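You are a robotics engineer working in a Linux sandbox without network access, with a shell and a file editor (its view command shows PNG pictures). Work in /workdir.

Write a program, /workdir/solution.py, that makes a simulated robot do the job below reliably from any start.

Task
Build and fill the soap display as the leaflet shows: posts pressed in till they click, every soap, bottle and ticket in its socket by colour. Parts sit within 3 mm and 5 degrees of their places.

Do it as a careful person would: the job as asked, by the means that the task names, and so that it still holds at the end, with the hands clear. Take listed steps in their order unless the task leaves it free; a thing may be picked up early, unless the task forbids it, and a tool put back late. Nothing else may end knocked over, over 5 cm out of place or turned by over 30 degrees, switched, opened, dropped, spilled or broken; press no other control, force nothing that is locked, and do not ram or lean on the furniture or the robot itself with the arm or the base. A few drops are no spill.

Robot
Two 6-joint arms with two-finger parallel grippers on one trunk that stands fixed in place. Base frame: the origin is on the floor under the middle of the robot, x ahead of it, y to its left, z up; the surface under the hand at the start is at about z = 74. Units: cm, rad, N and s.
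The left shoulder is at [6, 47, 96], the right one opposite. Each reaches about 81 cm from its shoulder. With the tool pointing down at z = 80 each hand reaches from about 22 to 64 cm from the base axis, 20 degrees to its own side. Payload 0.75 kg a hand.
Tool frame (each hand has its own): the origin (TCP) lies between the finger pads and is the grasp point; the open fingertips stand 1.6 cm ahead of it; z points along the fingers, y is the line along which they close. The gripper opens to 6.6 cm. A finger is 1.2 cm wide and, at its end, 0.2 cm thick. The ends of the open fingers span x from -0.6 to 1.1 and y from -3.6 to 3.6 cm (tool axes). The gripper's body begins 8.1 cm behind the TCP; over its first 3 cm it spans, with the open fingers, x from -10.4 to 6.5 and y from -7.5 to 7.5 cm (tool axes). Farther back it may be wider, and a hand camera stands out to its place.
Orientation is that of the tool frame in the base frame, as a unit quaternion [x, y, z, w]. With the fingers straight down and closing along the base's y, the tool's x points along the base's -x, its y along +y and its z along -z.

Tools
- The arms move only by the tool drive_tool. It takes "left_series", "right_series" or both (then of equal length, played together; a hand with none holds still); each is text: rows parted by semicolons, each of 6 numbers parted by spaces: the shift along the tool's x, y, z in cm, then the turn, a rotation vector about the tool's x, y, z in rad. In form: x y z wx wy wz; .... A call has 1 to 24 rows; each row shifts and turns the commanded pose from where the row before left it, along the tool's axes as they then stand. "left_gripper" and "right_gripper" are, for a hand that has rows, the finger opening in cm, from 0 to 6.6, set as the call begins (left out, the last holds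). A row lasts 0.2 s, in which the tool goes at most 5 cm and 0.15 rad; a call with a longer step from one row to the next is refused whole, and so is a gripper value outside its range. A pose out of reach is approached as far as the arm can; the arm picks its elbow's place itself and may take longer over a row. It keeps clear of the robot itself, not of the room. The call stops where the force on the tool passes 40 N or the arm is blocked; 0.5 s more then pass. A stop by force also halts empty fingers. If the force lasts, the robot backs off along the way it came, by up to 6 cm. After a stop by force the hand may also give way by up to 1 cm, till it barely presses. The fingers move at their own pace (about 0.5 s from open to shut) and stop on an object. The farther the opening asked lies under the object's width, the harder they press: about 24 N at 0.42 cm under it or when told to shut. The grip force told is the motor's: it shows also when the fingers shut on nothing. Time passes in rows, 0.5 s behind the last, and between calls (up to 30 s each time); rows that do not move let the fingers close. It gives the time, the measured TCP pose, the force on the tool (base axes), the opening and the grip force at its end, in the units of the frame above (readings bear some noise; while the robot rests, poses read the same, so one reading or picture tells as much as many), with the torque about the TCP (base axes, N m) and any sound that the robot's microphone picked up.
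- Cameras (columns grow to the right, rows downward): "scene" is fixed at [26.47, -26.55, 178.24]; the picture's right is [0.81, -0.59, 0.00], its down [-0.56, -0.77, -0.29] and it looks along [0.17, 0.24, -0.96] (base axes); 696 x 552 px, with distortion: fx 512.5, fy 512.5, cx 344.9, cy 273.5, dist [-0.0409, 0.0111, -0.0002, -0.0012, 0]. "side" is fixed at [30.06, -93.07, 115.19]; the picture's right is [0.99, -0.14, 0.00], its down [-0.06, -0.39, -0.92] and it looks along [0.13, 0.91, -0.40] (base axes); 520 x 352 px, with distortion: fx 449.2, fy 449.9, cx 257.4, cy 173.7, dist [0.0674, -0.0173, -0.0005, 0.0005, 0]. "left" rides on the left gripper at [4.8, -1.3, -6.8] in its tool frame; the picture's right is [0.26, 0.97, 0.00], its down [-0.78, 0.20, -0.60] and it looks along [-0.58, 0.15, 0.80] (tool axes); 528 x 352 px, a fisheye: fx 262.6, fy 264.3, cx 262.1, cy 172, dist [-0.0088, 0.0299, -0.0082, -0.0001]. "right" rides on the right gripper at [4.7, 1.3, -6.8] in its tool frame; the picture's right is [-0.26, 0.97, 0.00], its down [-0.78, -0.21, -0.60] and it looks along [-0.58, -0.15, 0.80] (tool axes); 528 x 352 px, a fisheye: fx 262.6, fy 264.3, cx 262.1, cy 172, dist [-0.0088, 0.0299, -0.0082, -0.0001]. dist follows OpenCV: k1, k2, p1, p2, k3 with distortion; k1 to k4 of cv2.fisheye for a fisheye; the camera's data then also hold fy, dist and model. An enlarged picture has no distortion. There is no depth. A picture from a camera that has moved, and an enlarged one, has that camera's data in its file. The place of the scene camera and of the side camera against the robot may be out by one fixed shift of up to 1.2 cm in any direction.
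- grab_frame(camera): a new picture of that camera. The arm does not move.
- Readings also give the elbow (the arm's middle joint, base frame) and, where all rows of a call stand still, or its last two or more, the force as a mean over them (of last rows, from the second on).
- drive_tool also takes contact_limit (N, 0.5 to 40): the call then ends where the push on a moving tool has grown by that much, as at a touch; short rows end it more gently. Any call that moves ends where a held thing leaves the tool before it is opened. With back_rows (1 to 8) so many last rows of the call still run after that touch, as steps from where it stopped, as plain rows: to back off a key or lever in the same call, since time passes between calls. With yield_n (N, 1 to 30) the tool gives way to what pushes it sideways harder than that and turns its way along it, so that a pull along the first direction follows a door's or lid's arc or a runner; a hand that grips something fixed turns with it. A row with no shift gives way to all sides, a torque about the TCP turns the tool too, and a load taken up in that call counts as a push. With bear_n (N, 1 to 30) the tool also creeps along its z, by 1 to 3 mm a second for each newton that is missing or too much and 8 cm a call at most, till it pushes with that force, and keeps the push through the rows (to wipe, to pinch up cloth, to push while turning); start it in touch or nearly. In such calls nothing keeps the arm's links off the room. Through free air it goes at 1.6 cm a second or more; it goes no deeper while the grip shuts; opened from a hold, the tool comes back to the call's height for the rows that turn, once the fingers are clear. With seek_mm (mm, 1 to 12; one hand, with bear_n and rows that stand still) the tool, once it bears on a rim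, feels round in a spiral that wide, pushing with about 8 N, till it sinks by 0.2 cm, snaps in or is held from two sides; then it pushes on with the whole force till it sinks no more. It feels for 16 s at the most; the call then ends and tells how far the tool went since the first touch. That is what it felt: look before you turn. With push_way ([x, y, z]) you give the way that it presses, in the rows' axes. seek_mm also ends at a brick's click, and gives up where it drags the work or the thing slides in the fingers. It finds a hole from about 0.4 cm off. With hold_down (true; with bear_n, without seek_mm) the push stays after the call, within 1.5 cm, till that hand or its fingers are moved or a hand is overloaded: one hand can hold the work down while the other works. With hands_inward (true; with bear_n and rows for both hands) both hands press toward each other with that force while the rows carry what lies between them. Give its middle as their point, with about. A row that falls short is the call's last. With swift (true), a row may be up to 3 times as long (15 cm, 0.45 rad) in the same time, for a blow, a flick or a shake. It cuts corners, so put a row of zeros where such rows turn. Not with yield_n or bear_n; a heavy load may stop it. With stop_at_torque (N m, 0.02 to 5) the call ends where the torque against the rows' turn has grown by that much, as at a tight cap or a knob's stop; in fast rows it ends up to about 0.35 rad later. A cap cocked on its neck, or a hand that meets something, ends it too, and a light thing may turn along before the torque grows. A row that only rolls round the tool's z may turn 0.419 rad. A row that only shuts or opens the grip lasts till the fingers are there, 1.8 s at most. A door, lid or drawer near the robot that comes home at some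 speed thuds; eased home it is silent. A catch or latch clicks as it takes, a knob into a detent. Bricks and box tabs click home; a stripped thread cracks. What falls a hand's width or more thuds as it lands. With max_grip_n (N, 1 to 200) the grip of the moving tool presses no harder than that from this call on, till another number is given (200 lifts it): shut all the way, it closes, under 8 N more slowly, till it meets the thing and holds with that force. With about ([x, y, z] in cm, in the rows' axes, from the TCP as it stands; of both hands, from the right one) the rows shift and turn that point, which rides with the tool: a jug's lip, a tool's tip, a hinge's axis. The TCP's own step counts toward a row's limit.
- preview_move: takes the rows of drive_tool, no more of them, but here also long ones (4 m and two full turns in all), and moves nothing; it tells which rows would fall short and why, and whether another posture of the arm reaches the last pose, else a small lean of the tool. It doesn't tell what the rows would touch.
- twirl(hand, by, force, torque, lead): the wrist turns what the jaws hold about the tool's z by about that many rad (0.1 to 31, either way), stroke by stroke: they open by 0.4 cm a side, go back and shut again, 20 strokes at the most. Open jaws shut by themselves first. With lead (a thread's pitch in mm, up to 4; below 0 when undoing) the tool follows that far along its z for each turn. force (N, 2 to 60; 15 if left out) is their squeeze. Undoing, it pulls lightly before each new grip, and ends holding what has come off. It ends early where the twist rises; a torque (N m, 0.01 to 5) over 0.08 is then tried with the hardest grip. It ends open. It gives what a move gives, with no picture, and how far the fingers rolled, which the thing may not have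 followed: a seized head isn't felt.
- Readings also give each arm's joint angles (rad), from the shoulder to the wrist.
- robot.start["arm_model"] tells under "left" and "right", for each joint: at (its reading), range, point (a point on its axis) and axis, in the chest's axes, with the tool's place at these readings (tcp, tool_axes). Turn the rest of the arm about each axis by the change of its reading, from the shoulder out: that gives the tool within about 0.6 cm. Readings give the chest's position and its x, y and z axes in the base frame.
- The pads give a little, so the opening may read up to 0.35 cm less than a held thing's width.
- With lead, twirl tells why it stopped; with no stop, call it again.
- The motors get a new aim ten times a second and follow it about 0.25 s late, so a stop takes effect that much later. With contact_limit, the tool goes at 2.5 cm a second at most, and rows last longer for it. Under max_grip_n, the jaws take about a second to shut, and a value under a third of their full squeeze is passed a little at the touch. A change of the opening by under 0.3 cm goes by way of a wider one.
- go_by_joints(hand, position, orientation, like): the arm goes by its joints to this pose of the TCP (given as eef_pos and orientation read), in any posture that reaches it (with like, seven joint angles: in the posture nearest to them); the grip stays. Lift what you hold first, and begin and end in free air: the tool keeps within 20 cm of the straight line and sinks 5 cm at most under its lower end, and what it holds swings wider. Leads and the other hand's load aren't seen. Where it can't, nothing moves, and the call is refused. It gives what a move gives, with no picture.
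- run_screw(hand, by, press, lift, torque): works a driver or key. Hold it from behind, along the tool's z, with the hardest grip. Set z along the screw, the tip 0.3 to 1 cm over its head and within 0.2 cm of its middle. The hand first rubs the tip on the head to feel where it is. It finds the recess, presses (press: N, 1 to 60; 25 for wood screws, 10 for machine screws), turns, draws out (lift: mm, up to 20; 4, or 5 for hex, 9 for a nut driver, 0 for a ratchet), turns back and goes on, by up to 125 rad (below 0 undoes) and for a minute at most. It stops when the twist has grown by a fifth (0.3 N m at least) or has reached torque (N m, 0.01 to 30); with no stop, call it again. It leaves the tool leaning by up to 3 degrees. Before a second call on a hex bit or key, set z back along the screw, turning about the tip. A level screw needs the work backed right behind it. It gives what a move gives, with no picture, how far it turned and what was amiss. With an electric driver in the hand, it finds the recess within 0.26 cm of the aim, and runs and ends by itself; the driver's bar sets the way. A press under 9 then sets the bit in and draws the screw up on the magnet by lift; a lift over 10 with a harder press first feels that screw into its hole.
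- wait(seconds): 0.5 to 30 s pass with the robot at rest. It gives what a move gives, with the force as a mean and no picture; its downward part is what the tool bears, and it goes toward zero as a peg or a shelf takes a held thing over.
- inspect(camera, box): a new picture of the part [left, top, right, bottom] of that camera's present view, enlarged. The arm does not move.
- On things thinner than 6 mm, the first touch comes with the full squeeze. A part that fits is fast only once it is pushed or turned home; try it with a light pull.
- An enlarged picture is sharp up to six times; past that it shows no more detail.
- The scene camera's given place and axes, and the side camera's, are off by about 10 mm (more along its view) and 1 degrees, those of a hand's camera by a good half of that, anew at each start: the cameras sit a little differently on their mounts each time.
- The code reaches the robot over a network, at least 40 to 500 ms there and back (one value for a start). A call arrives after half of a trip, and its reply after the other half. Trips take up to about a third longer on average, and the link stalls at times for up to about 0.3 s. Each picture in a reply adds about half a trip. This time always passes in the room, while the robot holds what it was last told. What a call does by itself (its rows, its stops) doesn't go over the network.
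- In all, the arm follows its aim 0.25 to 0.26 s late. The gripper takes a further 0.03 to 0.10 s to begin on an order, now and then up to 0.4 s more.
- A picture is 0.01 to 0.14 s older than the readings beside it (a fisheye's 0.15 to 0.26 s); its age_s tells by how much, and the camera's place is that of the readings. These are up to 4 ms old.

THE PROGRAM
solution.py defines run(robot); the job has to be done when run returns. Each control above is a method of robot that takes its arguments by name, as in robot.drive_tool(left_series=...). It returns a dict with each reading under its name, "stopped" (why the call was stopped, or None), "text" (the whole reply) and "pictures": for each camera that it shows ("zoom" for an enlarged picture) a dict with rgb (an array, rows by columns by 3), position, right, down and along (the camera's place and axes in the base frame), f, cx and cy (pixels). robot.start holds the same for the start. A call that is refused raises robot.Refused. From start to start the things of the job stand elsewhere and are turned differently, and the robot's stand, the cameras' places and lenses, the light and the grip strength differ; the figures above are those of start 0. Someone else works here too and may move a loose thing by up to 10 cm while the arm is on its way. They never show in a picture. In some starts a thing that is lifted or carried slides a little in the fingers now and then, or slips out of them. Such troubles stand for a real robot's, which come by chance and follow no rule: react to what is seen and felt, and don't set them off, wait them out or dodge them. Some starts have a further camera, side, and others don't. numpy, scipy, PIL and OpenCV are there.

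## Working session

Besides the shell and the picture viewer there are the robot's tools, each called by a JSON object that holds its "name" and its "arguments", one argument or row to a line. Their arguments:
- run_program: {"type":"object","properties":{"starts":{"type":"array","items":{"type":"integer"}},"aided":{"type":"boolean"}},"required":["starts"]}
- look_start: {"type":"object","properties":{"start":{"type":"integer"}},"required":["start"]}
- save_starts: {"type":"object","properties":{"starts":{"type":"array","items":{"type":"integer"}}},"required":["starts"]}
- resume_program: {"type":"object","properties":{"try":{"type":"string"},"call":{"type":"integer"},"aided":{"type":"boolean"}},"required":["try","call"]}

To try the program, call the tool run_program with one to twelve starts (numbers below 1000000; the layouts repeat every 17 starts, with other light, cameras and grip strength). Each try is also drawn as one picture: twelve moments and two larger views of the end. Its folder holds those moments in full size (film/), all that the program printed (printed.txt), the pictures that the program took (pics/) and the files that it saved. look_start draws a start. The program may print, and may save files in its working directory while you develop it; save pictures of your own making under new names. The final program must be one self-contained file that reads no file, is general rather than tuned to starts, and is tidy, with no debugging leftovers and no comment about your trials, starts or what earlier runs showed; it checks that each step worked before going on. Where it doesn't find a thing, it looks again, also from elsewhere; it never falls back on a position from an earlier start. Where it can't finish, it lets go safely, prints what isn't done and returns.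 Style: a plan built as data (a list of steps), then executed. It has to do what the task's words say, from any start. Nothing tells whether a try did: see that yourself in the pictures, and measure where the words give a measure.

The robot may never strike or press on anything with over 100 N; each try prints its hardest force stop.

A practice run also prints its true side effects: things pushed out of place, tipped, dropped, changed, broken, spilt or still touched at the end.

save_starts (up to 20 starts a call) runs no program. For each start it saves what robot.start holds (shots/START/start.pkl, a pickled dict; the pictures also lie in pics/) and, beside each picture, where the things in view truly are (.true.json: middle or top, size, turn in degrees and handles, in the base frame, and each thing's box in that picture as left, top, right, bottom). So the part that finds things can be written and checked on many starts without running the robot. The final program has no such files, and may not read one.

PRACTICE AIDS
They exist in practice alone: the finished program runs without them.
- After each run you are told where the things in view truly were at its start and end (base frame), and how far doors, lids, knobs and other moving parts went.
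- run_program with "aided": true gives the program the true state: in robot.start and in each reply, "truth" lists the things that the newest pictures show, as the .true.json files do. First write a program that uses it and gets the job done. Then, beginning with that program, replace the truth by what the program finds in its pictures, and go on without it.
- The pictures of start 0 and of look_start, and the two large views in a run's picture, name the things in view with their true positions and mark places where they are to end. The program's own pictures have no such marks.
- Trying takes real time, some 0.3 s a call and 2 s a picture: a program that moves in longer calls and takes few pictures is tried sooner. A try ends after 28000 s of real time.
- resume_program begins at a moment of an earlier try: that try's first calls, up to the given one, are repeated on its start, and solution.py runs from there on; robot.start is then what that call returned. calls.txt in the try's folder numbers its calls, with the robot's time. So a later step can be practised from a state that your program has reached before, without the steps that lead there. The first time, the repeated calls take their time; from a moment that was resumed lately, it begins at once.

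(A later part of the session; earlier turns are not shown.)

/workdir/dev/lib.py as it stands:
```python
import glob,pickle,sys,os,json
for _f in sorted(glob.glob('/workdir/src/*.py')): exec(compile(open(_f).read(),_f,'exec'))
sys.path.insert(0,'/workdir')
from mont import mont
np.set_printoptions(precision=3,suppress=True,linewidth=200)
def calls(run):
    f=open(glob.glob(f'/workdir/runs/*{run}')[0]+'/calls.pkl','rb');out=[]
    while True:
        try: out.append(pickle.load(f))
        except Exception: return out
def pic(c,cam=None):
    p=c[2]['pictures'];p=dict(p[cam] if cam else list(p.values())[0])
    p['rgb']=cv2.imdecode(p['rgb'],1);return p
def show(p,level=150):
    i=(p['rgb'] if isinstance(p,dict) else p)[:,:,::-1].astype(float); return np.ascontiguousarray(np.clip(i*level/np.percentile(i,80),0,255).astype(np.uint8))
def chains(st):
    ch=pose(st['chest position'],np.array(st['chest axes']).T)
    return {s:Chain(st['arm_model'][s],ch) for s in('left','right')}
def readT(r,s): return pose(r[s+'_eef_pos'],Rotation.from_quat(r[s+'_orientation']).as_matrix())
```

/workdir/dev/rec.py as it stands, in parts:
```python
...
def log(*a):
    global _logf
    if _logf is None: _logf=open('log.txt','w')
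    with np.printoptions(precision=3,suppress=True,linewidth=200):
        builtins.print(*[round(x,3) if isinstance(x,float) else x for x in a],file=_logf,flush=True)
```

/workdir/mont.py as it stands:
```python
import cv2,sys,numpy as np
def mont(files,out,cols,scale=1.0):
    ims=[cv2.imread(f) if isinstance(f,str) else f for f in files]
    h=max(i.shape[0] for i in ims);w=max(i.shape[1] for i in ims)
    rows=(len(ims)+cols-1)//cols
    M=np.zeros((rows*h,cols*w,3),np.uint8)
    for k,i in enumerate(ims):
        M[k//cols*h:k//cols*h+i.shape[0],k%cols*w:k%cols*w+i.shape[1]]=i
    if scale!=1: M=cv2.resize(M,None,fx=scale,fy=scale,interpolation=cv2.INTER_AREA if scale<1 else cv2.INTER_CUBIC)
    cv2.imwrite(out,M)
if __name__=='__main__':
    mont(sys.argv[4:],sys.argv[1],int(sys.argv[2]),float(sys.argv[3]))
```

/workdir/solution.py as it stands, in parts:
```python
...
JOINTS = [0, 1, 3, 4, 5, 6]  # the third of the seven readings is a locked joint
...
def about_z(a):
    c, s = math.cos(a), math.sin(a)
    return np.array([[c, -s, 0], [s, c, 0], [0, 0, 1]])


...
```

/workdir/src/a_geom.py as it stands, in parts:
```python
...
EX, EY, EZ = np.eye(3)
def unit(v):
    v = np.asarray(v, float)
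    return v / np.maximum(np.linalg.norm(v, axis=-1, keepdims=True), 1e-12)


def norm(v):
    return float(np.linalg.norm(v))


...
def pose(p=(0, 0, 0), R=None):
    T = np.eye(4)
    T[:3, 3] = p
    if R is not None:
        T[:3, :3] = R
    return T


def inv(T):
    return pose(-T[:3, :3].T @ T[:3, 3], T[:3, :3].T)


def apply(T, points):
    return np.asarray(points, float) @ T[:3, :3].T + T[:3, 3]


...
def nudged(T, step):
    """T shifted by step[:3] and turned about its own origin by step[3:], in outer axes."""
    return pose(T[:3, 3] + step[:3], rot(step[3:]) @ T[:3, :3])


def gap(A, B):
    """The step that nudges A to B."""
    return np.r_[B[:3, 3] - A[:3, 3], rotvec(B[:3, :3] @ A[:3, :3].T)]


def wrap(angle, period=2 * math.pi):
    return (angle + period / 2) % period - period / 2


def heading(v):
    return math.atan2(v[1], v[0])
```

{"name": "run_program", "arguments": {
  "starts": [0,7,16],
  "aided": true
}}

```text
start 0: the program ran to its end; ended at 200 s after 192 calls; force stops 0; side effects: none; picture: runs/006_start0/film.png
truly, at the start (base frame, cm): display base middle [50.8, -6.7, 75.1], turned -87.0 degrees; shelf support middle [35.2, -40.3, 74.6], turned 117.0 degrees; shelf support middle [45.7, -45.1, 74.6], turned 84.0 degrees; bottle shelf middle [33.6, -6.9, 74.9], turned 97.0 degrees; header board middle [58.0, -38.0, 77.9], turned -90.0 degrees; pink soap box middle [43.2, 24.6, 77.3], turned -72.0 degrees; pink price ticket middle [36.7, 12.5, 76.1], turned -90.0 degrees; yellow soap box middle [33.3, 23.4, 77.3], turned 20.0 degrees; yellow price ticket middle [48.1, 12.5, 76.1], turned -90.0 degrees; green soap box middle [56.2, 20.0, 77.3], turned 130.0 degrees; green price ticket middle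 [40.5, 12.5, 76.1], turned -90.0 degrees; blue soap box middle [63.4, 5.3, 77.3], turned -116.0 degrees; blue price ticket middle [32.9, 12.5, 76.1], turned -90.0 degrees; purple soap box middle [49.8, 25.5, 77.3], turned 37.0 degrees; purple price ticket middle [44.3, 12.5, 76.1], turned -90.0 degrees; orange hand wash bottle middle [62.4, 27.2, 78.6], turned 4.0 degrees
truly, at the end (base frame, cm): display base middle [50.8, -6.7, 75.1], turned -87.0 degrees; shelf support middle [35.2, -40.3, 74.6], turned 117.0 degrees; shelf support middle [45.7, -45.1, 74.6], turned 84.0 degrees; bottle shelf middle [33.6, -6.9, 74.9], turned 97.0 degrees; header board middle [58.0, -38.0, 77.9], turned -90.0 degrees; pink soap box middle [43.2, 24.6, 77.3], turned -72.0 degrees; pink price ticket middle [36.7, 12.5, 76.1], turned -90.0 degrees; yellow soap box middle [33.3, 23.4, 77.3], turned 20.0 degrees; yellow price ticket middle [48.1, 12.5, 76.1], turned -90.0 degrees; green soap box middle [56.2, 20.0, 77.3], turned 130.0 degrees; green price ticket middle [40.5, 12.5, 76.1], turned -90.0 degrees; blue soap box middle [63.4, 5.3, 77.3], turned -116.0 degrees; blue price ticket middle [32.9, 12.5, 76.1], turned -90.0 degrees; purple soap box middle [49.8, 25.5, 77.3], turned 37.0 degrees; purple price ticket middle [44.3, 12.5, 76.1], turned -90.0 degrees; orange hand wash bottle middle [62.4, 27.2, 78.6], turned 4.0 degrees

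start 7: the program ran to its end; ended at 197 s after 192 calls; force stops 0; side effects: none; picture: runs/006_start7/film.png
truly, at the start (base frame, cm): display base middle [46.6, 9.0, 75.1], turned -95.0 degrees; shelf support middle [32.9, -31.5, 74.6], turned 112.0 degrees; shelf support middle [42.6, -30.2, 74.6], turned 98.0 degrees; bottle shelf middle [28.0, 3.9, 74.9], turned -91.0 degrees; header board middle [58.0, -23.0, 77.9], turned -90.0 degrees; pink soap box middle [52.8, 42.1, 77.3], turned -20.0 degrees; pink price ticket middle [36.7, 27.5, 76.1], turned -90.0 degrees; yellow soap box middle [28.9, 47.8, 77.3], turned -19.0 degrees; yellow price ticket middle [48.1, 27.5, 76.1], turned -90.0 degrees; green soap box middle [33.0, 35.3, 77.3], turned 153.0 degrees; green price ticket middle [40.5, 27.5, 76.1], turned -90.0 degrees; blue soap box middle [65.7, 19.6, 77.3], turned -139.0 degrees; blue price ticket middle [32.9, 27.5, 76.1], turned -90.0 degrees; purple soap box middle [30.0, 21.9, 77.3], turned -60.0 degrees; purple price ticket middle [44.3, 27.5, 76.1], turned -90.0 degrees; orange hand wash bottle middle [44.2, 47.5, 78.6], turned 0.0 degrees
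truly, at the end (base frame, cm): display base middle [46.6, 9.0, 75.1], turned -95.0 degrees; shelf support middle [32.9, -31.5, 74.6], turned 112.0 degrees; shelf support middle [42.6, -30.2, 74.6], turned 98.0 degrees; bottle shelf middle [28.0, 3.9, 74.9], turned -91.0 degrees; header board middle [58.0, -23.0, 77.9], turned -90.0 degrees; pink soap box middle [52.8, 42.1, 77.3], turned -20.0 degrees; pink price ticket middle [36.7, 27.5, 76.1], turned -90.0 degrees; yellow soap box middle [28.9, 47.8, 77.3], turned -19.0 degrees; yellow price ticket middle [48.1, 27.5, 76.1], turned -90.0 degrees; green soap box middle [33.0, 35.3, 77.3], turned 153.0 degrees; green price ticket middle [40.5, 27.5, 76.1], turned -90.0 degrees; blue soap box middle [65.7, 19.6, 77.3], turned -139.0 degrees; blue price ticket middle [32.9, 27.5, 76.1], turned -90.0 degrees; purple soap box middle [30.0, 21.9, 77.3], turned -60.0 degrees; purple price ticket middle [44.3, 27.5, 76.1], turned -90.0 degrees; orange hand wash bottle middle [44.2, 47.5, 78.6], turned 0.0 degrees

start 16: the program ran to its end; ended at 292 s after 192 calls; force stops 0; side effects: none; picture: runs/006_start16/film.png
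truly, at the start (base frame, cm): display base middle [44.3, -9.3, 75.1], turned -93.0 degrees; shelf support middle [30.6, -43.2, 74.6], turned 94.0 degrees; shelf support middle [43.3, -44.4, 74.6], turned 116.0 degrees; bottle shelf middle [28.8, -5.3, 74.9], turned -84.0 degrees; header board middle [53.0, -38.0, 77.9], turned -90.0 degrees; pink soap box middle [37.1, 30.9, 77.3], turned 40.0 degrees; pink price ticket middle [31.7, 12.5, 76.1], turned -90.0 degrees; yellow soap box middle [49.9, 9.4, 77.3], turned 178.0 degrees; yellow price ticket middle [43.1, 12.5, 76.1], turned -90.0 degrees; green soap box middle [54.6, 16.7, 77.3], turned 87.0 degrees; green price ticket middle [35.5, 12.5, 76.1], turned -90.0 degrees; blue soap box middle [55.5, 31.7, 77.3], turned -15.0 degrees; blue price ticket middle [27.9, 12.5, 76.1], turned -90.0 degrees; purple soap box middle [37.3, 21.7, 77.3], turned 1.0 degrees; purple price ticket middle [39.3, 12.5, 76.1], turned -90.0 degrees; orange hand wash bottle middle [46.4, 24.6, 78.6], turned 80.0 degrees
truly, at the end (base frame, cm): display base middle [44.3, -9.3, 75.1], turned -93.0 degrees; shelf support middle [30.6, -43.2, 74.6], turned 94.0 degrees; shelf support middle [43.3, -44.4, 74.6], turned 116.0 degrees; bottle shelf middle [28.8, -5.3, 74.9], turned -84.0 degrees; header board middle [53.0, -38.0, 77.9], turned -90.0 degrees; pink soap box middle [37.1, 30.9, 77.3], turned 40.0 degrees; pink price ticket middle [31.7, 12.5, 76.1], turned -90.0 degrees; yellow soap box middle [49.9, 9.4, 77.3], turned 178.0 degrees; yellow price ticket middle [43.1, 12.5, 76.1], turned -90.0 degrees; green soap box middle [54.6, 16.7, 77.3], turned 87.0 degrees; green price ticket middle [35.5, 12.5, 76.1], turned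 -90.0 degrees; blue soap box middle [55.5, 31.7, 77.3], turned -15.0 degrees; blue price ticket middle [27.9, 12.5, 76.1], turned -90.0 degrees; purple soap box middle [37.3, 21.7, 77.3], turned 1.0 degrees; purple price ticket middle [39.3, 12.5, 76.1], turned -90.0 degrees; orange hand wash bottle middle [46.4, 24.6, 78.6], turned 80.0 degrees
```

```bash
cd /workdir; cat > /tmp/a.py <<'E'
exec(open('/workdir/dev/lib.py').read())
C=calls('006_start0')
P=[pic(c) for c in C[1:] if c[2].get('pictures')]
mont([show(p) for p in [P[2],P[4],P[7],P[11],P[40],P[45]]],'v/a.png',3)
print({k:(v if k!='rgb' else v.shape) for k,v in P[12].items()});print({k:v for k,v in P[11].items() if k!='rgb'})
mont([show(P[12]),show(P[23])],'v/b.png',2)
E
python3 /tmp/a.py
```

```text
{'position': array([41.17, -3.25, 99.29]), 'right': array([0.67 , 0.739, 0.068]), 'down': array([ 0.617, -0.607,  0.501]), 'along': array([ 0.411, -0.294, -0.863]), 'f': 354.8, 'cx': 417.6, 'cy': 433.7, 'age_s': 0.23, 'rgb': (528, 528, 3)}
{'position': array([41.17, -3.25, 99.29]), 'right': array([0.67 , 0.739, 0.068]), 'down': array([ 0.617, -0.606,  0.501]), 'along': array([ 0.411, -0.294, -0.863]), 'f': 262.6, 'cx': 262.1, 'cy': 172.0, 'fy': 264.3, 'dist': array([-0.009,  0.03 , -0.008, -0.   ]), 'model': 'fisheye', 'age_s': 0.231}
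```

View /workdir/v/a.png

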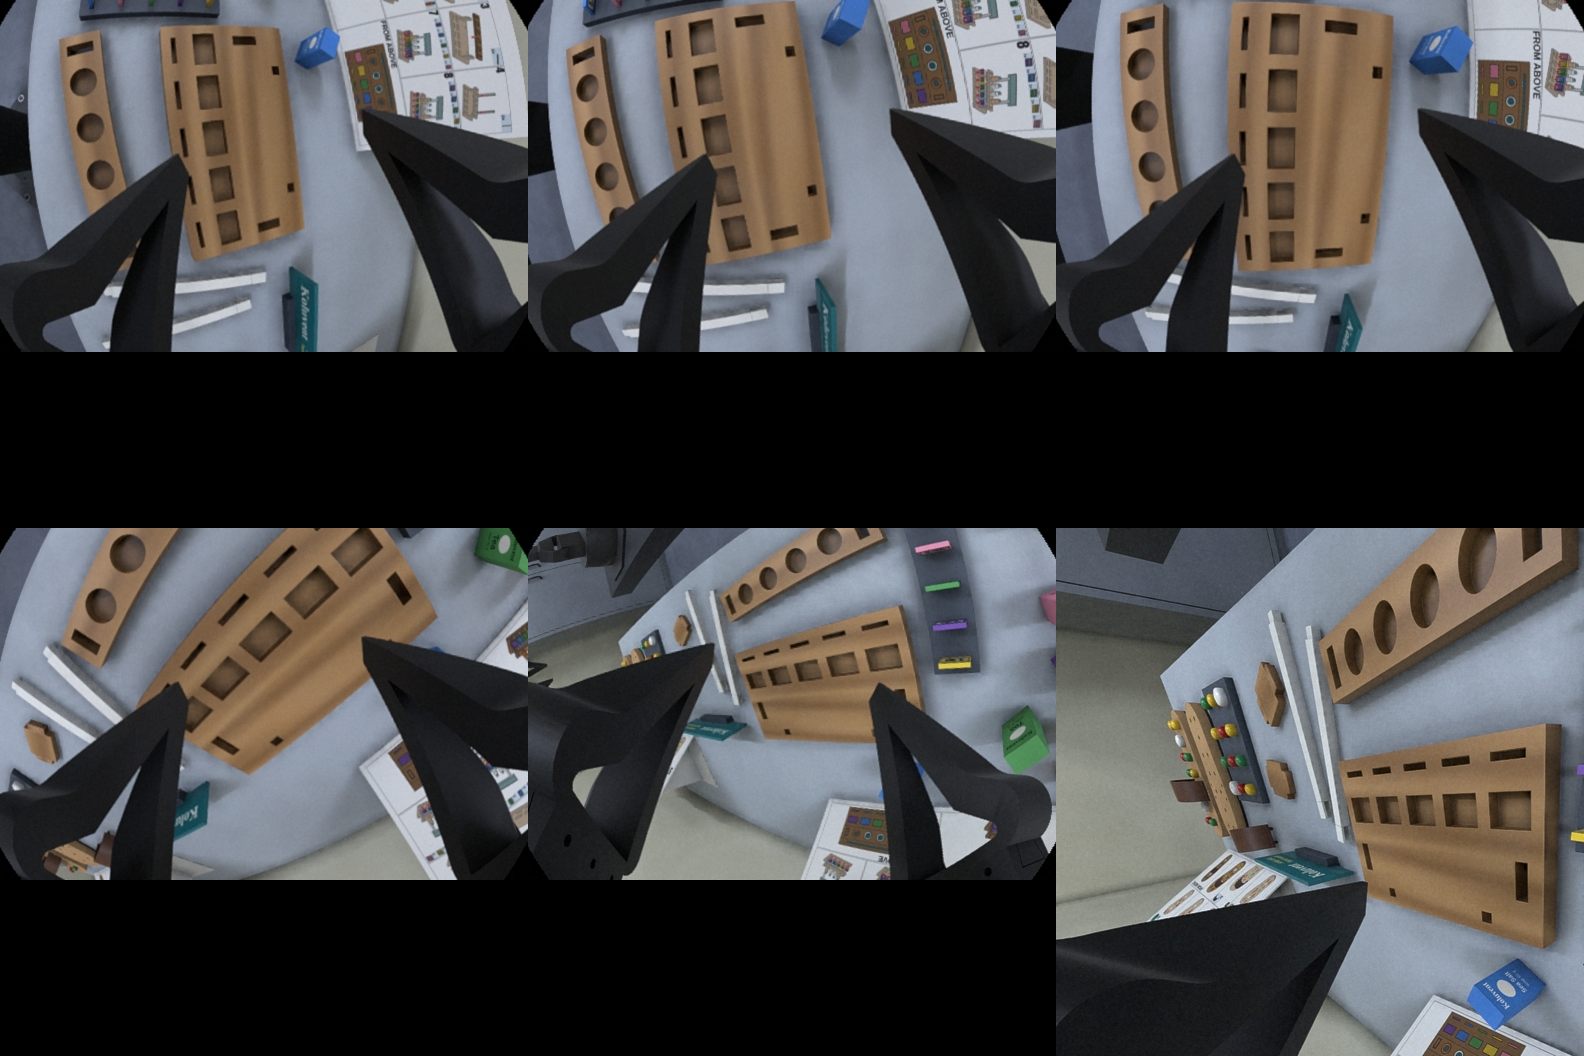

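View /workdir/v/b.png

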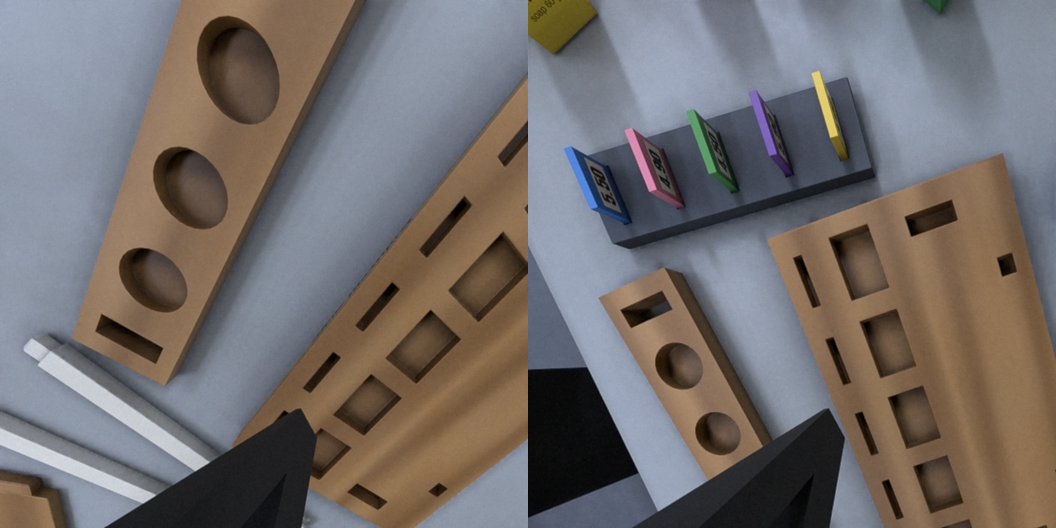

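```bash
cd /workdir; cat > /tmp/a.py <<'E'
exec(open('/workdir/dev/lib.py').read())
def table(ims):
    px=np.concatenate([cv2.GaussianBlur(i,(0,0),1.5)[::5,::5].reshape(-1,3) for i in ims]).astype(float)+4
    L=np.log(px);c=L-L.mean(1,keepdims=True);k=(np.linalg.norm(c,axis=1)<.25)&(px.mean(1)>np.percentile(px.mean(1),45))
    return np.median(px[k],0)
def hist(ims):
    t=table(ims);print(t)
    px=np.concatenate([cv2.GaussianBlur(i.astype(np.float32),(0,0),1).reshape(-1,3) for i in ims])+4
    px=px/t;px=px[px.max(1)>.35];L=np.log(px)
    a=(2*L[:,0]-L[:,1]-L[:,2])/6**.5;b=(L[:,1]-L[:,2])/2**.5
    ix=np.clip((a*120+220).astype(int),0,439);iy=np.clip((220-b*120).astype(int),0,359)
    H=np.zeros((360,440));np.add.at(H,(iy,ix),1);S=np.zeros((360,440,3));np.add.at(S,(iy,ix),px/px.max(1,keepdims=True))
    im=(S/np.maximum(H,1)[...,None]*np.clip(np.log1p(H)/4.5,0,1)[...,None]**2*255).astype(np.uint8)[...,::-1].copy()
    for r in (60,120,180): cv2.circle(im,(220,220),r,(70,70,70),1)
    for k in range(12): cv2.line(im,(220+int(190*np.cos(k*.5236)),220+int(190*np.sin(k*.5236))),(220+int(170*np.cos(k*.5236)),220+int(170*np.sin(k*.5236))),(99,99,99))
    return im
O=[]
for s in [0,3,6,9,11]:
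    D=pickle.load(open(f'runs/004_start{s}/data.pkl','rb'))
    O.append(hist([D[k]['rgb'] for k in ['base','posts','right','rack','g1','g2']]))
for s in [0,7,16]:
    C=calls(f'006_start{s}');O.append(hist([pic(c)['rgb'] for c in C[1:] if 'left' in c[2].get('pictures',{})][::3]))
mont(O,'v/a.png',4)
E
python3 /tmp/a.py
```

```text
[ 99. 108. 118.]
[ 89.  98. 104.]
[ 98. 109. 116.]
[ 94. 104. 112.]
[ 97. 116. 130.]
[127. 135. 138.]
[113. 127. 128.]
[114. 121. 121.]
```

View /workdir/v/a.png

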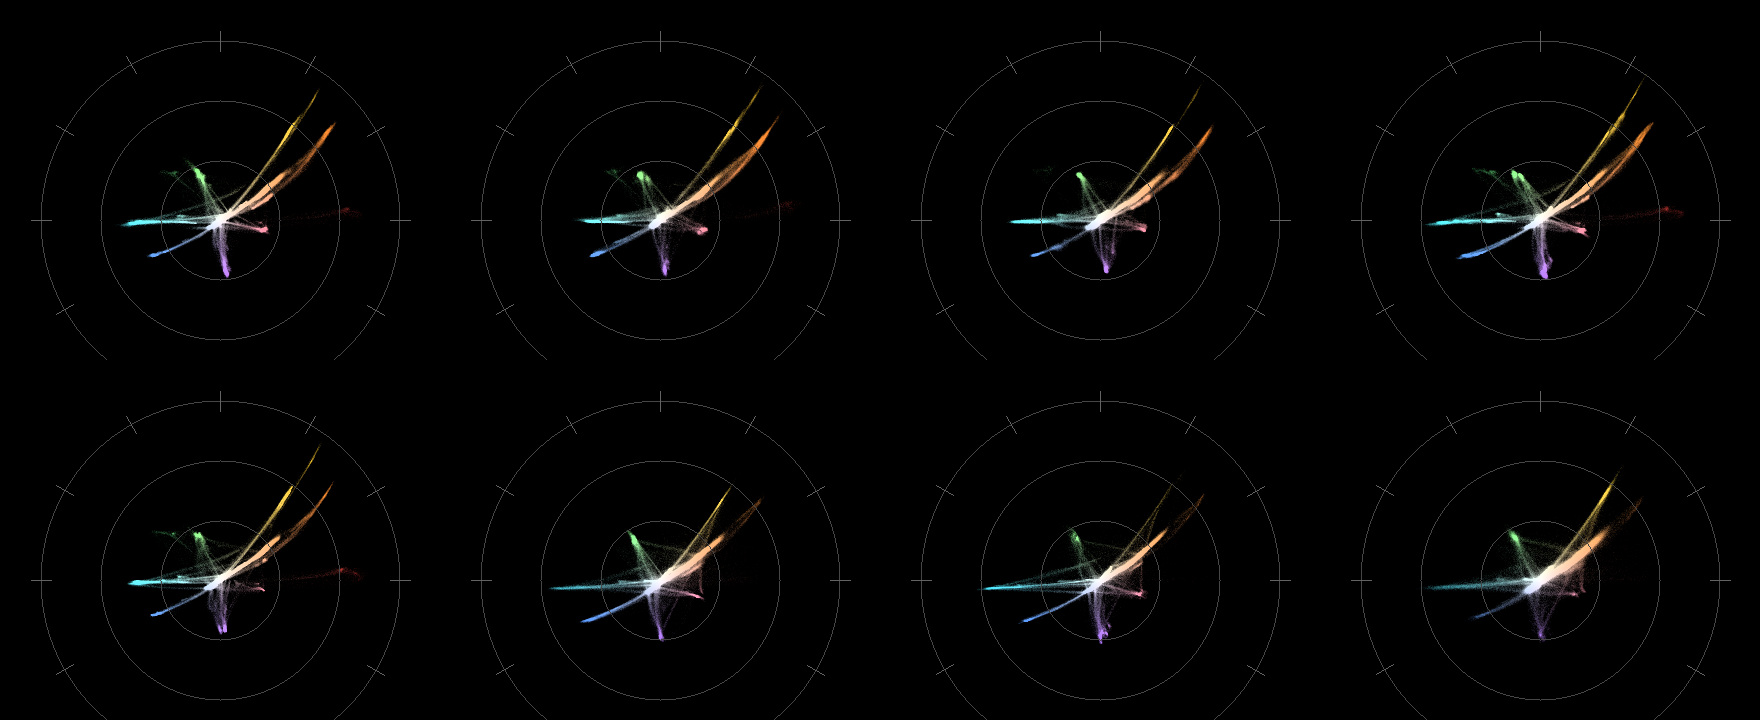

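```bash
cd /workdir; cat > src/c_parts.py <<'E'


# ---------------------------------------------------------------- the kit

TABLE = 74.0


class Shape:
    """A rigid part: solid blocks, and points along its edges with the two faces that meet there."""

    def __init__(self, spacing):
        self.spacing = spacing
        self.blocks = []
        self.drums = []
        self.edges = np.zeros((0, 10))

    def edge(self, a, b, face, other, rim=False):
        count = max(3, int(norm(b - a) / self.spacing))
        points = a + np.outer((np.arange(count) + 0.8) / (count + 0.6), b - a)
        self.edges = np.vstack([self.edges, np.c_[points, np.tile([*face, *other, rim], (count, 1))]])

    def block(self, middle, size, joined=(), edges=True):
        """A box; `joined` lists its faces (axis, sign) that lie against another block."""
        middle, half = np.array(middle, float), np.array(size) / 2
        self.blocks.append((middle, half))
        E = np.eye(3)
        for k, s, t in itertools.product(range(3 * edges), (-1, 1), (-1, 1)):
            i, j = (k + 1) % 3, (k + 2) % 3
            if (i, s) not in joined and (j, t) not in joined:
                centre = middle + (s * E[i] + t * E[j]) * half
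                self.edge(centre - E[k] * half, centre + E[k] * half, s * E[i], t * E[j])
        return self

    def pocket(self, middle, size):
        half = np.array([*size, 0]) / 2
        for out, along in ((EX, EY), (-EX, EY), (EY, EX), (-EY, EX)):
            self.edge(middle + (out - along) * half, middle + (out + along) * half, EZ, -out, rim=True)

    def ring(self, middle, radius, face, rim):
        for a in np.linspace(0, 2 * math.pi, 18, endpoint=False):
            out = about_z(a)[:, 0]
            self.edges = np.vstack([self.edges, [*(middle + radius * out), *face, *(-out if rim else out), rim]])

    def drum(self, low, high, radius, paint=None):
        self.drums.append((low, high, radius, paint))
        return self.block((0, 0, (low + high) / 2), (1.8 * radius, 1.8 * radius, high - low), edges=False)


# The base's frame lies in its top face, x to the right and y to the back; parts have theirs in their foot.
SUPPORT_SLOTS = [(-12.3, 2.6), (12.3, 2.6)]
POST_HOLES = [(-8.0, 6.6), (8.0, 6.6)]
COLUMNS = [-11.2, -5.6, 0.0, 5.6, 11.2]
SOAP_ROW, TICKET_ROW = -2.9, -6.7
BOTTLE_WELLS = [-8.1, -2.7, 2.7, 8.1]


def kit():
    base = Shape(0.8).block((0, 0, -1.1), (29.0, 16.4, 2.2))
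    for (sx, sy), (px, py) in zip(SUPPORT_SLOTS, POST_HOLES):
        base.pocket((sx, sy, 0), (1.28, 3.28))
        base.pocket((px, py, 0), (1.28, 1.06))
    for x in COLUMNS:
        base.pocket((x, SOAP_ROW, 0), (4.16, 2.76))
        base.pocket((x, TICKET_ROW, 0), (3.4, 0.6))
    shelf = Shape(0.7).block((0, 0, 0.9), (28.4, 5.2, 1.8))
    for x, _ in SUPPORT_SLOTS:
        shelf.pocket((x, 0, 1.8), (1.32, 3.32))
    for x in BOTTLE_WELLS:
        shelf.ring((x, 0, 1.8), 1.68, EZ, rim=True)
    return {"base": base, "shelf": shelf,
            "header": Shape(0.6).block((0, 0, 3.5), (22.0, 0.6, 7.0)),
            "soap": Shape(0.35).block((0, 0, 3.3), (4.0, 2.6, 6.6)),
            "ticket": Shape(0.2).block((0, 0, 1.7), (3.3, 0.5, 3.4))}


SHAPES = kit()


class Thing:
    def __init__(self, kind, paint, T):
        self.kind, self.paint, self.T = kind, paint, T
        self.shape = SHAPES[kind]

    def boxes(self, T=None):
        T = self.T if T is None else T
        return [(T @ pose(middle), half) for middle, half in self.shape.blocks]
E
cat > src/d_vision.py <<'E'


# ---------------------------------------------------------------- pictures

# hue and its tolerance (degrees), least and most saturation, all measured against the grey table
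PAINTS = {"wood": (33, 16, 0.22, 0.92), "orange": (38, 8, 0.78, 3.0), "yellow": (54, 9, 0.62, 3.0),
          "green": (115, 28, 0.2, 1.0), "teal": (181, 14, 0.3, 3.0), "blue": (209, 14, 0.33, 3.0),
          "purple": (274, 25, 0.22, 1.2), "pink": (-12, 22, 0.2, 0.9)}
OPPONENT = np.array([[2, -1, -1] / np.sqrt(6), [0, 1, -1] / np.sqrt(2), [1 / 3] * 3], np.float32)


def ramp(x, middle, width):
    return np.clip((x - middle) / width + 0.5, 0, 1)


def likeness(colours, paint):
    """How much colours (relative to the table's) look like a paint, from 0 to 1."""
    a, b, light = np.moveaxis(np.log(colours) @ OPPONENT.T, -1, 0)
    saturation = np.hypot(a, b)
    if paint == "white":
        return ramp(saturation, 0.24, -0.1) * ramp(light, -0.75, 0.3)
    if paint == "dark":
        return ramp(saturation, 0.26, -0.1) * ramp(light, -0.45, -0.2)
    if paint == "black":
        return ramp(saturation, 0.26, -0.1) * ramp(light, -1.15, -0.3)
    hue, tolerance, least, most = PAINTS[paint]
    off = np.abs(wrap(np.degrees(np.arctan2(b, a)) - hue, 360))
    return ramp(off, tolerance, -7) * ramp(saturation, least, 0.12) * ramp(saturation, most, -0.15)


class View:
    """A picture with its camera, whose pose T is refined as things are recognised in it."""

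    def __init__(self, picture, grey=None):
        self.rgb = np.asarray(picture["rgb"])
        axes = np.c_[picture["right"], picture["down"], picture["along"]]
        self.T = pose(picture["position"], Rotation.from_matrix(axes).as_matrix())
        self.f = np.array([picture["f"], picture.get("fy", picture["f"])], float)
        self.centre = np.array([picture["cx"], picture["cy"]], float)
        self.k = np.array(picture.get("dist", np.zeros(5)), float)
        self.fisheye = picture.get("model") == "fisheye"
        self.size = np.array(self.rgb.shape[1::-1])
        grey = self.commonest_grey() if grey is None else grey
        self.colours = (cv2.GaussianBlur(self.rgb.astype(np.float32), (0, 0), 0.7) + 4) / np.float32(grey)
        self.hidden_by = []

    def commonest_grey(self):
        pixels = cv2.blur(self.rgb, (5, 5))[::4, ::4].reshape(-1, 3) + 4.0
        pixels = pixels[np.linalg.norm(np.log(pixels) @ OPPONENT[:2].T, axis=1) < 0.3]
        return np.median(pixels[pixels.sum(1) >= np.median(pixels.sum(1))], axis=0)

    def distort(self, xy):
        k, r2 = self.k, np.sum(xy * xy, -1, keepdims=True)
        if self.fisheye:
            r = np.sqrt(r2) + 1e-9
            t = np.arctan(r)
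            return xy / r * t * np.polyval([*k[3::-1], 1], t * t)
        r2 = np.minimum(r2, 2.0)
        return xy * np.polyval([k[4], k[1], k[0], 1], r2) + 2 * xy * (xy @ k[[3, 2]])[..., None] + r2 * k[[3, 2]]

    def project(self, points):
        local = (np.asarray(points, float) - self.T[:3, 3]) @ self.T[:3, :3]
        return self.distort(local[..., :2] / np.maximum(local[..., 2:], 1e-3)) * self.f + self.centre

    def rays(self, pixels):
        wanted = (np.asarray(pixels, float) - self.centre) / self.f
        xy = wanted.copy()
        for _ in range(20):
            xy += wanted - self.distort(xy)
        return unit(np.concatenate([xy, np.ones_like(xy[..., :1])], -1)) @ self.T[:3, :3].T

    def on_level(self, pixels, z):
        rays = self.rays(pixels)
        return self.T[:3, 3] + rays * (z - self.T[2, 3]) / rays[..., 2:]

    def shows(self, pixels, margin=3):
        return np.all((pixels > margin) & (pixels < self.size - 1 - margin), axis=-1)

    def sample(self, pixels, image=None):
        image = self.colours if image is None else image
        return cv2.remap(image, pixels.astype(np.float32), None, cv2.INTER_LINEAR, borderMode=cv2.BORDER_REPLICATE)


def blocked(eye, points, boxes):
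    """Which points are hidden from the eye by any of the boxes."""
    hit = np.zeros(len(points), bool)
    for T, half in boxes:
        start = (eye - T[:3, 3]) @ T[:3, :3]
        way = (points - eye) @ T[:3, :3] + 1e-9
        a, b = (-half - start) / way, (half - start) / way
        enter, leave = np.minimum(a, b).max(1), np.maximum(a, b).min(1)
        hit |= (enter < leave) & (enter < 1) & (enter > 0)
    return hit


OUTLINE, CREASE, RIM = 0, 1, 2


class Contour:
    """The points of a thing's edges that a view should show, and the picture's evidence across them."""

    def __init__(self, view, thing, boxes):
        self.view, self.thing = view, thing
        eye = apply(inv(thing.T), view.T[:3, 3])
        E = thing.shape.edges
        points, one, two = E[:, :3], E[:, 3:6], E[:, 6:9]
        sight = unit(eye - points)
        first, second = np.sum(sight * one, 1), np.sum(sight * two, 1)
        rim = E[:, 9] > 0
        keep = np.where(rim, first > 0.15, np.maximum(first, second) > 0.08)
        inward = np.where((rim | (first > second))[:, None], -two, -one)
        sort = np.where(rim, RIM, np.where(np.minimum(first, second) > 0.02, CREASE, OUTLINE))
        rows = [np.c_[points, np.cross(one, two), inward, sort][keep]]
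        paints = [thing.shape.drums[-1][3] if thing.shape.drums else thing.paint] * int(keep.sum())
        for (low, high, radius, paint), side in itertools.product(thing.shape.drums, (-1, 1)):
            out = about_z(heading(eye) + side * math.acos(min(1, radius / norm(eye[:2]))))[:, 0]
            for z in np.arange(low + 0.3, high - 0.2, thing.shape.spacing):
                rows.append([[*(radius * out + z * EZ), *EZ, *-out, OUTLINE]])
                paints.append(paint or thing.paint)
        rows = np.vstack(rows)
        world = apply(thing.T, rows[:, :3])
        pixels = view.project(world)
        along = view.project(apply(thing.T, rows[:, :3] + 0.01 * rows[:, 3:6])) - pixels
        inside = view.project(apply(thing.T, rows[:, :3] + 0.01 * rows[:, 6:9])) - pixels
        normals = unit(along[:, ::-1] * [1, -1])
        normals *= -np.sign(np.sum(normals * inside, 1, keepdims=True) + 1e-12)
        keep = view.shows(pixels) & ((world - view.T[:3, 3]) @ view.T[:3, 2] > 1)
        keep[keep] = ~blocked(view.T[:3, 3], world[keep], boxes)
        self.points, self.pixels, self.normals = rows[keep, :3], pixels[keep], normals[keep]
        self.sort, self.paints = rows[keep, 9], np.array(paints)[keep]

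    def scan(self, reach):
        """Score each offset along each normal as the place of the edge."""
        self.reach = reach = int(reach)
        offsets = np.arange(-reach - 3, reach + 4)
        line = self.pixels[:, None] + offsets[:, None] * self.normals[:, None]
        side = 1.5 * (self.normals[:, ::-1] * [1, -1])[:, None]
        colours = sum(self.view.sample(line + k * side) for k in (-1, 0, 1)) / 3
        step = colours[:, 4:-2] - colours[:, 2:-4]
        self.slope = np.linalg.norm(step, axis=2)
        contrast = self.slope / (np.linalg.norm(colours[:, 3:-3], axis=2) + 0.25)
        own = np.zeros(colours.shape[:2], np.float32)
        for paint in set(self.paints):
            own[self.paints == paint] = likeness(colours[self.paints == paint], paint)
        inner, outer = np.maximum(own[:, :-6], own[:, 1:-5]), np.minimum(own[:, 6:], own[:, 5:-1])
        sort = self.sort[:, None]
        distinct = np.where(np.isin(self.paints, ("white", "wood")), 0.4, 0.9)[:, None]
        weight = np.where(sort == OUTLINE, 1 - distinct * outer, np.where(sort == CREASE, 0.6 * outer, step.sum(2) < 0))
        finger = np.where(sort == RIM, 0, 0.7 * likeness(colours[:, 6:], "black"))
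        strength = np.clip(contrast - 0.012, 0, None)
        self.score = strength / (strength + 0.06) * inner * weight * (1 - finger)
        return self

    def pick(self, count=3):
        """Keep the best few edge candidates of each point, to a fraction of a pixel."""
        before, at, after = self.slope[:, :-2], self.slope[:, 1:-1], self.slope[:, 2:]
        score = np.where((at > before) & (at >= after), self.score[:, 1:-1], 0)
        place = np.arange(1 - self.reach, self.reach) + np.clip(
            0.5 * (after - before) / np.maximum(2 * at - before - after, 1e-6), -0.5, 0.5)
        best = np.argsort(-score, axis=1)[:, :count]
        self.offsets, self.weights = np.take_along_axis(place, best, 1), np.take_along_axis(score, best, 1)
        return self

    def moved(self):
        """The points' present places, their offsets from where they were scanned, and its gradient."""
        world = apply(self.thing.T, self.points)
        nearby = world + np.vstack([np.zeros(3), 0.01 * np.eye(3)])[:, None]
        offsets = np.sum((self.view.project(nearby) - self.pixels) * self.normals, -1)
        return world, offsets[0], (offsets[1:] - offsets[0]).T / 0.01

    def match(self, offset, blur):
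        """Each point's miss to its likeliest candidate, and the belief in that match."""
        miss = self.offsets - offset[:, None]
        belief = self.weights ** 2 * np.exp(-0.5 * (miss / blur) ** 2)
        total = belief.sum(1)
        return (belief * miss).sum(1) / (total + 1e-9), total / (total + 0.04)


def contours(views, things, around):
    boxes = [(T, half - 0.03) for thing in around for T, half in thing.boxes()]
    found = [Contour(view, thing, boxes + view.hidden_by) for view in views for thing in things]
    return [c for c in found if len(c.points) > 2]


def spread(shift, turn):
    """A pose covariance from standard deviations of shift and turn."""
    return np.diag(np.r_[np.broadcast_to(shift, 3), np.broadcast_to(turn, 3)] ** 2)


def twist_rows(world, gradient, origin):
    return np.c_[gradient, np.cross(world - origin, gradient)]


def search(body, covariance, found):
    """Move a view or thing to the pose within its uncertainty that lays most contour on edges."""
    if not found:
        return
    sign = -1 if isinstance(body, View) else 1
    root = np.linalg.cholesky(covariance)
    J = np.vstack([sign * twist_rows(*c.moved()[::2], body.T[:3, 3]) for c in found]) @ root
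    reach = int(np.clip(3 * np.percentile(np.linalg.norm(J, axis=1), 80), 6, 90))
    every = 1 + len(J) // 350
    score = np.vstack([c.scan(reach).score for c in found]).astype(np.float32)[::every]
    J = J[::every]
    random, rows = np.random.default_rng(0), np.arange(len(J))
    tries, width = np.zeros((1, 6)), 1.2
    for count in (2500, 1000, 800, 600):
        blur = max(1, int(reach * width / 14))
        soft = cv2.blur(cv2.dilate(score, np.ones((1, 2 * blur - 1))), (2 * blur + 1, 1))
        soft[:, [0, -1]] = 0
        tries = np.vstack([tries, tries[random.integers(len(tries), size=count)] + width * random.normal(size=(count, 6))])
        columns = np.clip(tries @ J.T + reach + 0.5, 0, 2 * reach).astype(int)
        merit = soft[rows, columns].mean(1) - 0.002 * np.sum(tries ** 2, 1)
        tries, width = tries[np.argsort(-merit)[:12]], width * 0.4
    body.T = nudged(body.T, root @ tries[0])


class Fit:
    """Adjusts views and things, each within its covariance, till the things' edges lie on the pictures'."""

    def __init__(self, views, things, free, around, priors=None, reaches=(8, 4)):
        self.slots = {body: slice(6 * i, 6 * i + 6) for i, body in enumerate(free)}
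        priors = {body: (priors or {}).get(body, body.T) for body in free}
        stiffness = {body: np.linalg.inv(covariance) for body, covariance in free.items()}
        for reach in reaches:
            self.contours = [c.scan(reach).pick() for c in contours(views, things, around)]
            for blur in np.geomspace(reach / 2.5, max(0.7, reach / 7), 4):
                H, pull = np.zeros((6 * len(free),) * 2), np.zeros(6 * len(free))
                for body, slot in self.slots.items():
                    H[slot, slot], pull[slot] = stiffness[body], stiffness[body] @ gap(body.T, priors[body])
                for c in self.contours:
                    world, offset, gradient = c.moved()
                    c.miss, c.belief = c.match(offset, blur)
                    J = np.zeros((len(world), len(pull)))
                    for body, sign in ((c.view, -1), (c.thing, 1)):
                        if body in free:
                            J[:, self.slots[body]] = sign * twist_rows(world, gradient, body.T[:3, 3])
                    weighted = J.T * c.belief / (blur ** 2 + 0.02 ** 2 * np.sum(gradient ** 2, 1))
                    H += weighted @ J
                    pull += weighted @ c.miss
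                self.covariance = np.linalg.inv(H)
                step = self.covariance @ pull
                for body, slot in self.slots.items():
                    body.T = nudged(body.T, step[slot])

    def support(self, *bodies):
        """The share and the number of the contour points of these things or views that found an edge."""
        beliefs = [c.belief for c in self.contours if all(b is c.thing or b is c.view for b in bodies)]
        found = np.concatenate(beliefs + [np.zeros(1)]) > 0.4
        return found.mean(), int(found.sum())

    def doubt(self, body):
        return self.covariance[self.slots[body], self.slots[body]]
E
cat >> dev/lib.py <<'E'
def draw(fit,view,scale=1):
    im=cv2.resize(show(view.rgb),None,fx=scale,fy=scale,interpolation=cv2.INTER_CUBIC)
    for c in fit.contours:
        if c.view is view:
            for p,b in zip(view.project(apply(c.thing.T,c.points)),c.belief):
                cv2.circle(im,tuple((((p+.5)*scale-.5)*8).astype(int)),8,(0,255,0) if b>.4 else (0,0,255),-1,cv2.LINE_AA,3)
    return im
def truth_things(tr):
    out=[]
    for t in tr:
        n=t['name'].split();R=about_z(np.radians(t['yaw']));c=np.array(t['centre'])
        foot=c-[0,0,t['size'][2]/2]
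        if n[-1]=='base': out.append(Thing('base','wood',pose(c+[0,0,1.1],R)))
        elif n[-1]=='shelf': out.append(Thing('shelf','wood',pose(foot,R)))
        elif n[-1]=='board': out.append(Thing('header','teal',pose(foot,R)))
        elif n[-1]=='box': out.append(Thing('soap',n[0],pose(foot,R)))
        elif n[-1]=='ticket': out.append(Thing('ticket',n[0],pose(foot,R)))
    return out
E
cat > dev/calib1.py <<'E'
exec(open('/workdir/dev/lib.py').read())
import time
for n in [0,7,16]:
    C=calls(f'006_start{n}');th=truth_things([c for c in C if c[0]=='grab_frame'][0][2]['truth']);CH=chains(C[0][2]);out=[];ims=[];views=[]
    for c in C[1:]:
        if 'time' in c[2]: last=c[2]
        if c[0]=='grab_frame' and c[1]['camera'] in CH:
            s=c[1]['camera'];t=time.time();v=View(pic(c));T0=v.T.copy();cov=spread(.8,.045)
            search(v,cov,contours([v],th,th));f=Fit([v],th,{v:cov},th,{v:T0})
            out.append(dict(s=s,read=readT(last,s),q=np.array(last[s+'_joint angles'])[JOINTS],T0=T0,T=v.T,sup=f.support(v)));views.append(v)
            if len(out)%10==1: print(n,s,gap(T0,v.T),f.support(v),round(time.time()-t,2));ims.append(draw(f,v))
    good=[v for v,o in zip(views,out) if o['sup'][0]>.45]
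    fr={v:spread(2,.1) for v in good[::3]};fr.update({t:spread([.04,.04,.01],[.001,.001,.007]) for t in th})
    f=Fit(good[::3],th,fr,th,reaches=(5,3))
    for v,o in zip(views,out):
        f=Fit([v],th,{v:spread(2,.1)},th,reaches=(4,));o['T']=v.T;o['sup']=f.support(v)
    print(np.round([o['sup'][0] for o in out],2))
    pickle.dump((out,[(t.kind,t.paint,t.T) for t in th]),open(f'/workdir/dev/cal{n}.pkl','wb'))
    if n==0: mont(ims,'v/a.png',3)
E
OMP_NUM_THREADS=1 python3 dev/calib1.py
```

```text
0 right [-0.962  1.424 -1.053 -0.031 -0.047  0.006] (np.float64(0.6775244299674267), 624) 0.1
0 right [-0.879  1.479 -0.594 -0.043 -0.058 -0.   ] (np.float64(0.572407883461868), 668) 0.09
0 right [-0.311  0.602 -0.906 -0.017 -0.057  0.01 ] (np.float64(0.622503328894807), 935) 0.11
0 left [-0.711  0.01   0.213  0.004 -0.032 -0.027] (np.float64(0.6364280652019844), 898) 0.1
0 left [-0.132  0.744 -0.091 -0.001 -0.033 -0.026] (np.float64(0.7559523809523809), 762) 0.08
0 left [-0.182 -0.238  0.812  0.014 -0.026 -0.031] (np.float64(0.5353075170842825), 705) 0.1
[0.69 0.58 0.75 0.68 0.67 0.85 0.51 0.66 0.66 0.58 0.57 0.68 0.69 0.68 0.78 0.59 0.61 0.64 0.9  0.67 0.62 0.84 0.66 0.54 0.77 0.56 0.52 0.67 0.85 0.43 0.63 0.69 0.63 0.48 0.72 0.64 0.72 0.75 0.81
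 0.65 0.76 0.63 0.68 0.68 0.58 0.59 0.67 0.82 0.78 0.5  0.54 0.49 0.73 0.68 0.64 0.65 0.68 0.67 0.59 0.68]
7 right [-0.643  1.301  0.449  0.005 -0.051  0.035] (np.float64(0.5420792079207921), 876) 0.11
7 right [-1.576  1.424 -0.677  0.021 -0.047  0.059] (np.float64(0.5325119780971937), 778) 0.11
7 right [-1.209  1.492 -0.005 -0.001 -0.068  0.025] (np.float64(0.4785714285714286), 670) 0.1
7 left [-1.362  0.025  0.661  0.005 -0.021 -0.022] (np.float64(0.6145900581020013), 952) 0.11
7 left [-1.016  0.136  1.585 -0.003 -0.028 -0.026] (np.float64(0.7202312138728324), 623) 0.08
7 left [ 0.328  0.22   0.92   0.019 -0.002 -0.025] (np.float64(0.6880733944954128), 900) 0.1
[0.54 0.48 0.37 0.57 0.36 0.37 0.6  0.61 0.64 0.58 0.53 0.52 0.59 0.55 0.75 0.63 0.61 0.59 0.68 0.31 0.48 0.59 0.54 0.58 0.63 0.63 0.66 0.5  0.85 0.46 0.61 0.68 0.55 0.7  0.59 0.57 0.61 0.62 0.66
 0.36 0.72 0.59 0.69 0.62 0.64 0.75 0.58 0.64 0.7  0.56 0.69 0.49 0.55 0.55 0.67 0.56 0.66 0.58 0.63 0.69]
16 right [-0.362  1.132  0.651  0.016 -0.011 -0.035] (np.float64(0.672090112640801), 537) 0.08
16 right [-0.596  1.253 -0.173 -0.013 -0.055 -0.058] (np.float64(0.7061855670103093), 548) 0.07
16 right [-0.51   1.173 -0.349 -0.042 -0.049 -0.057] (np.float64(0.8909090909090909), 392) 0.06
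16 left [ 0.956  0.677 -0.227  0.065  0.008 -0.038] (np.float64(0.4840499306518724), 698) 0.09
16 left [ 1.186  0.719  0.166  0.066 -0.001 -0.002] (np.float64(0.660092807424594), 569) 0.07
16 left [ 0.493  0.282 -0.187  0.029  0.023 -0.062] (np.float64(0.7204724409448819), 732) 0.08
[0.67 0.59 0.45 0.75 0.65 0.69 0.85 0.47 0.62 0.7  0.74 0.56 0.67 0.55 0.67 0.7  0.8  0.61 0.55 0.56 0.89 0.7  0.59 0.68 0.74 0.72 0.7  0.58 0.76 0.84 0.49 0.57 0.72 0.63 0.68 0.73 0.6  0.72 0.6
 0.75 0.63 0.54 0.7  0.58 0.74 0.73 0.83 0.57 0.79 0.59 0.73 0.67 0.5  0.59 0.66 0.81 0.75 0.54 0.71 0.66]
```

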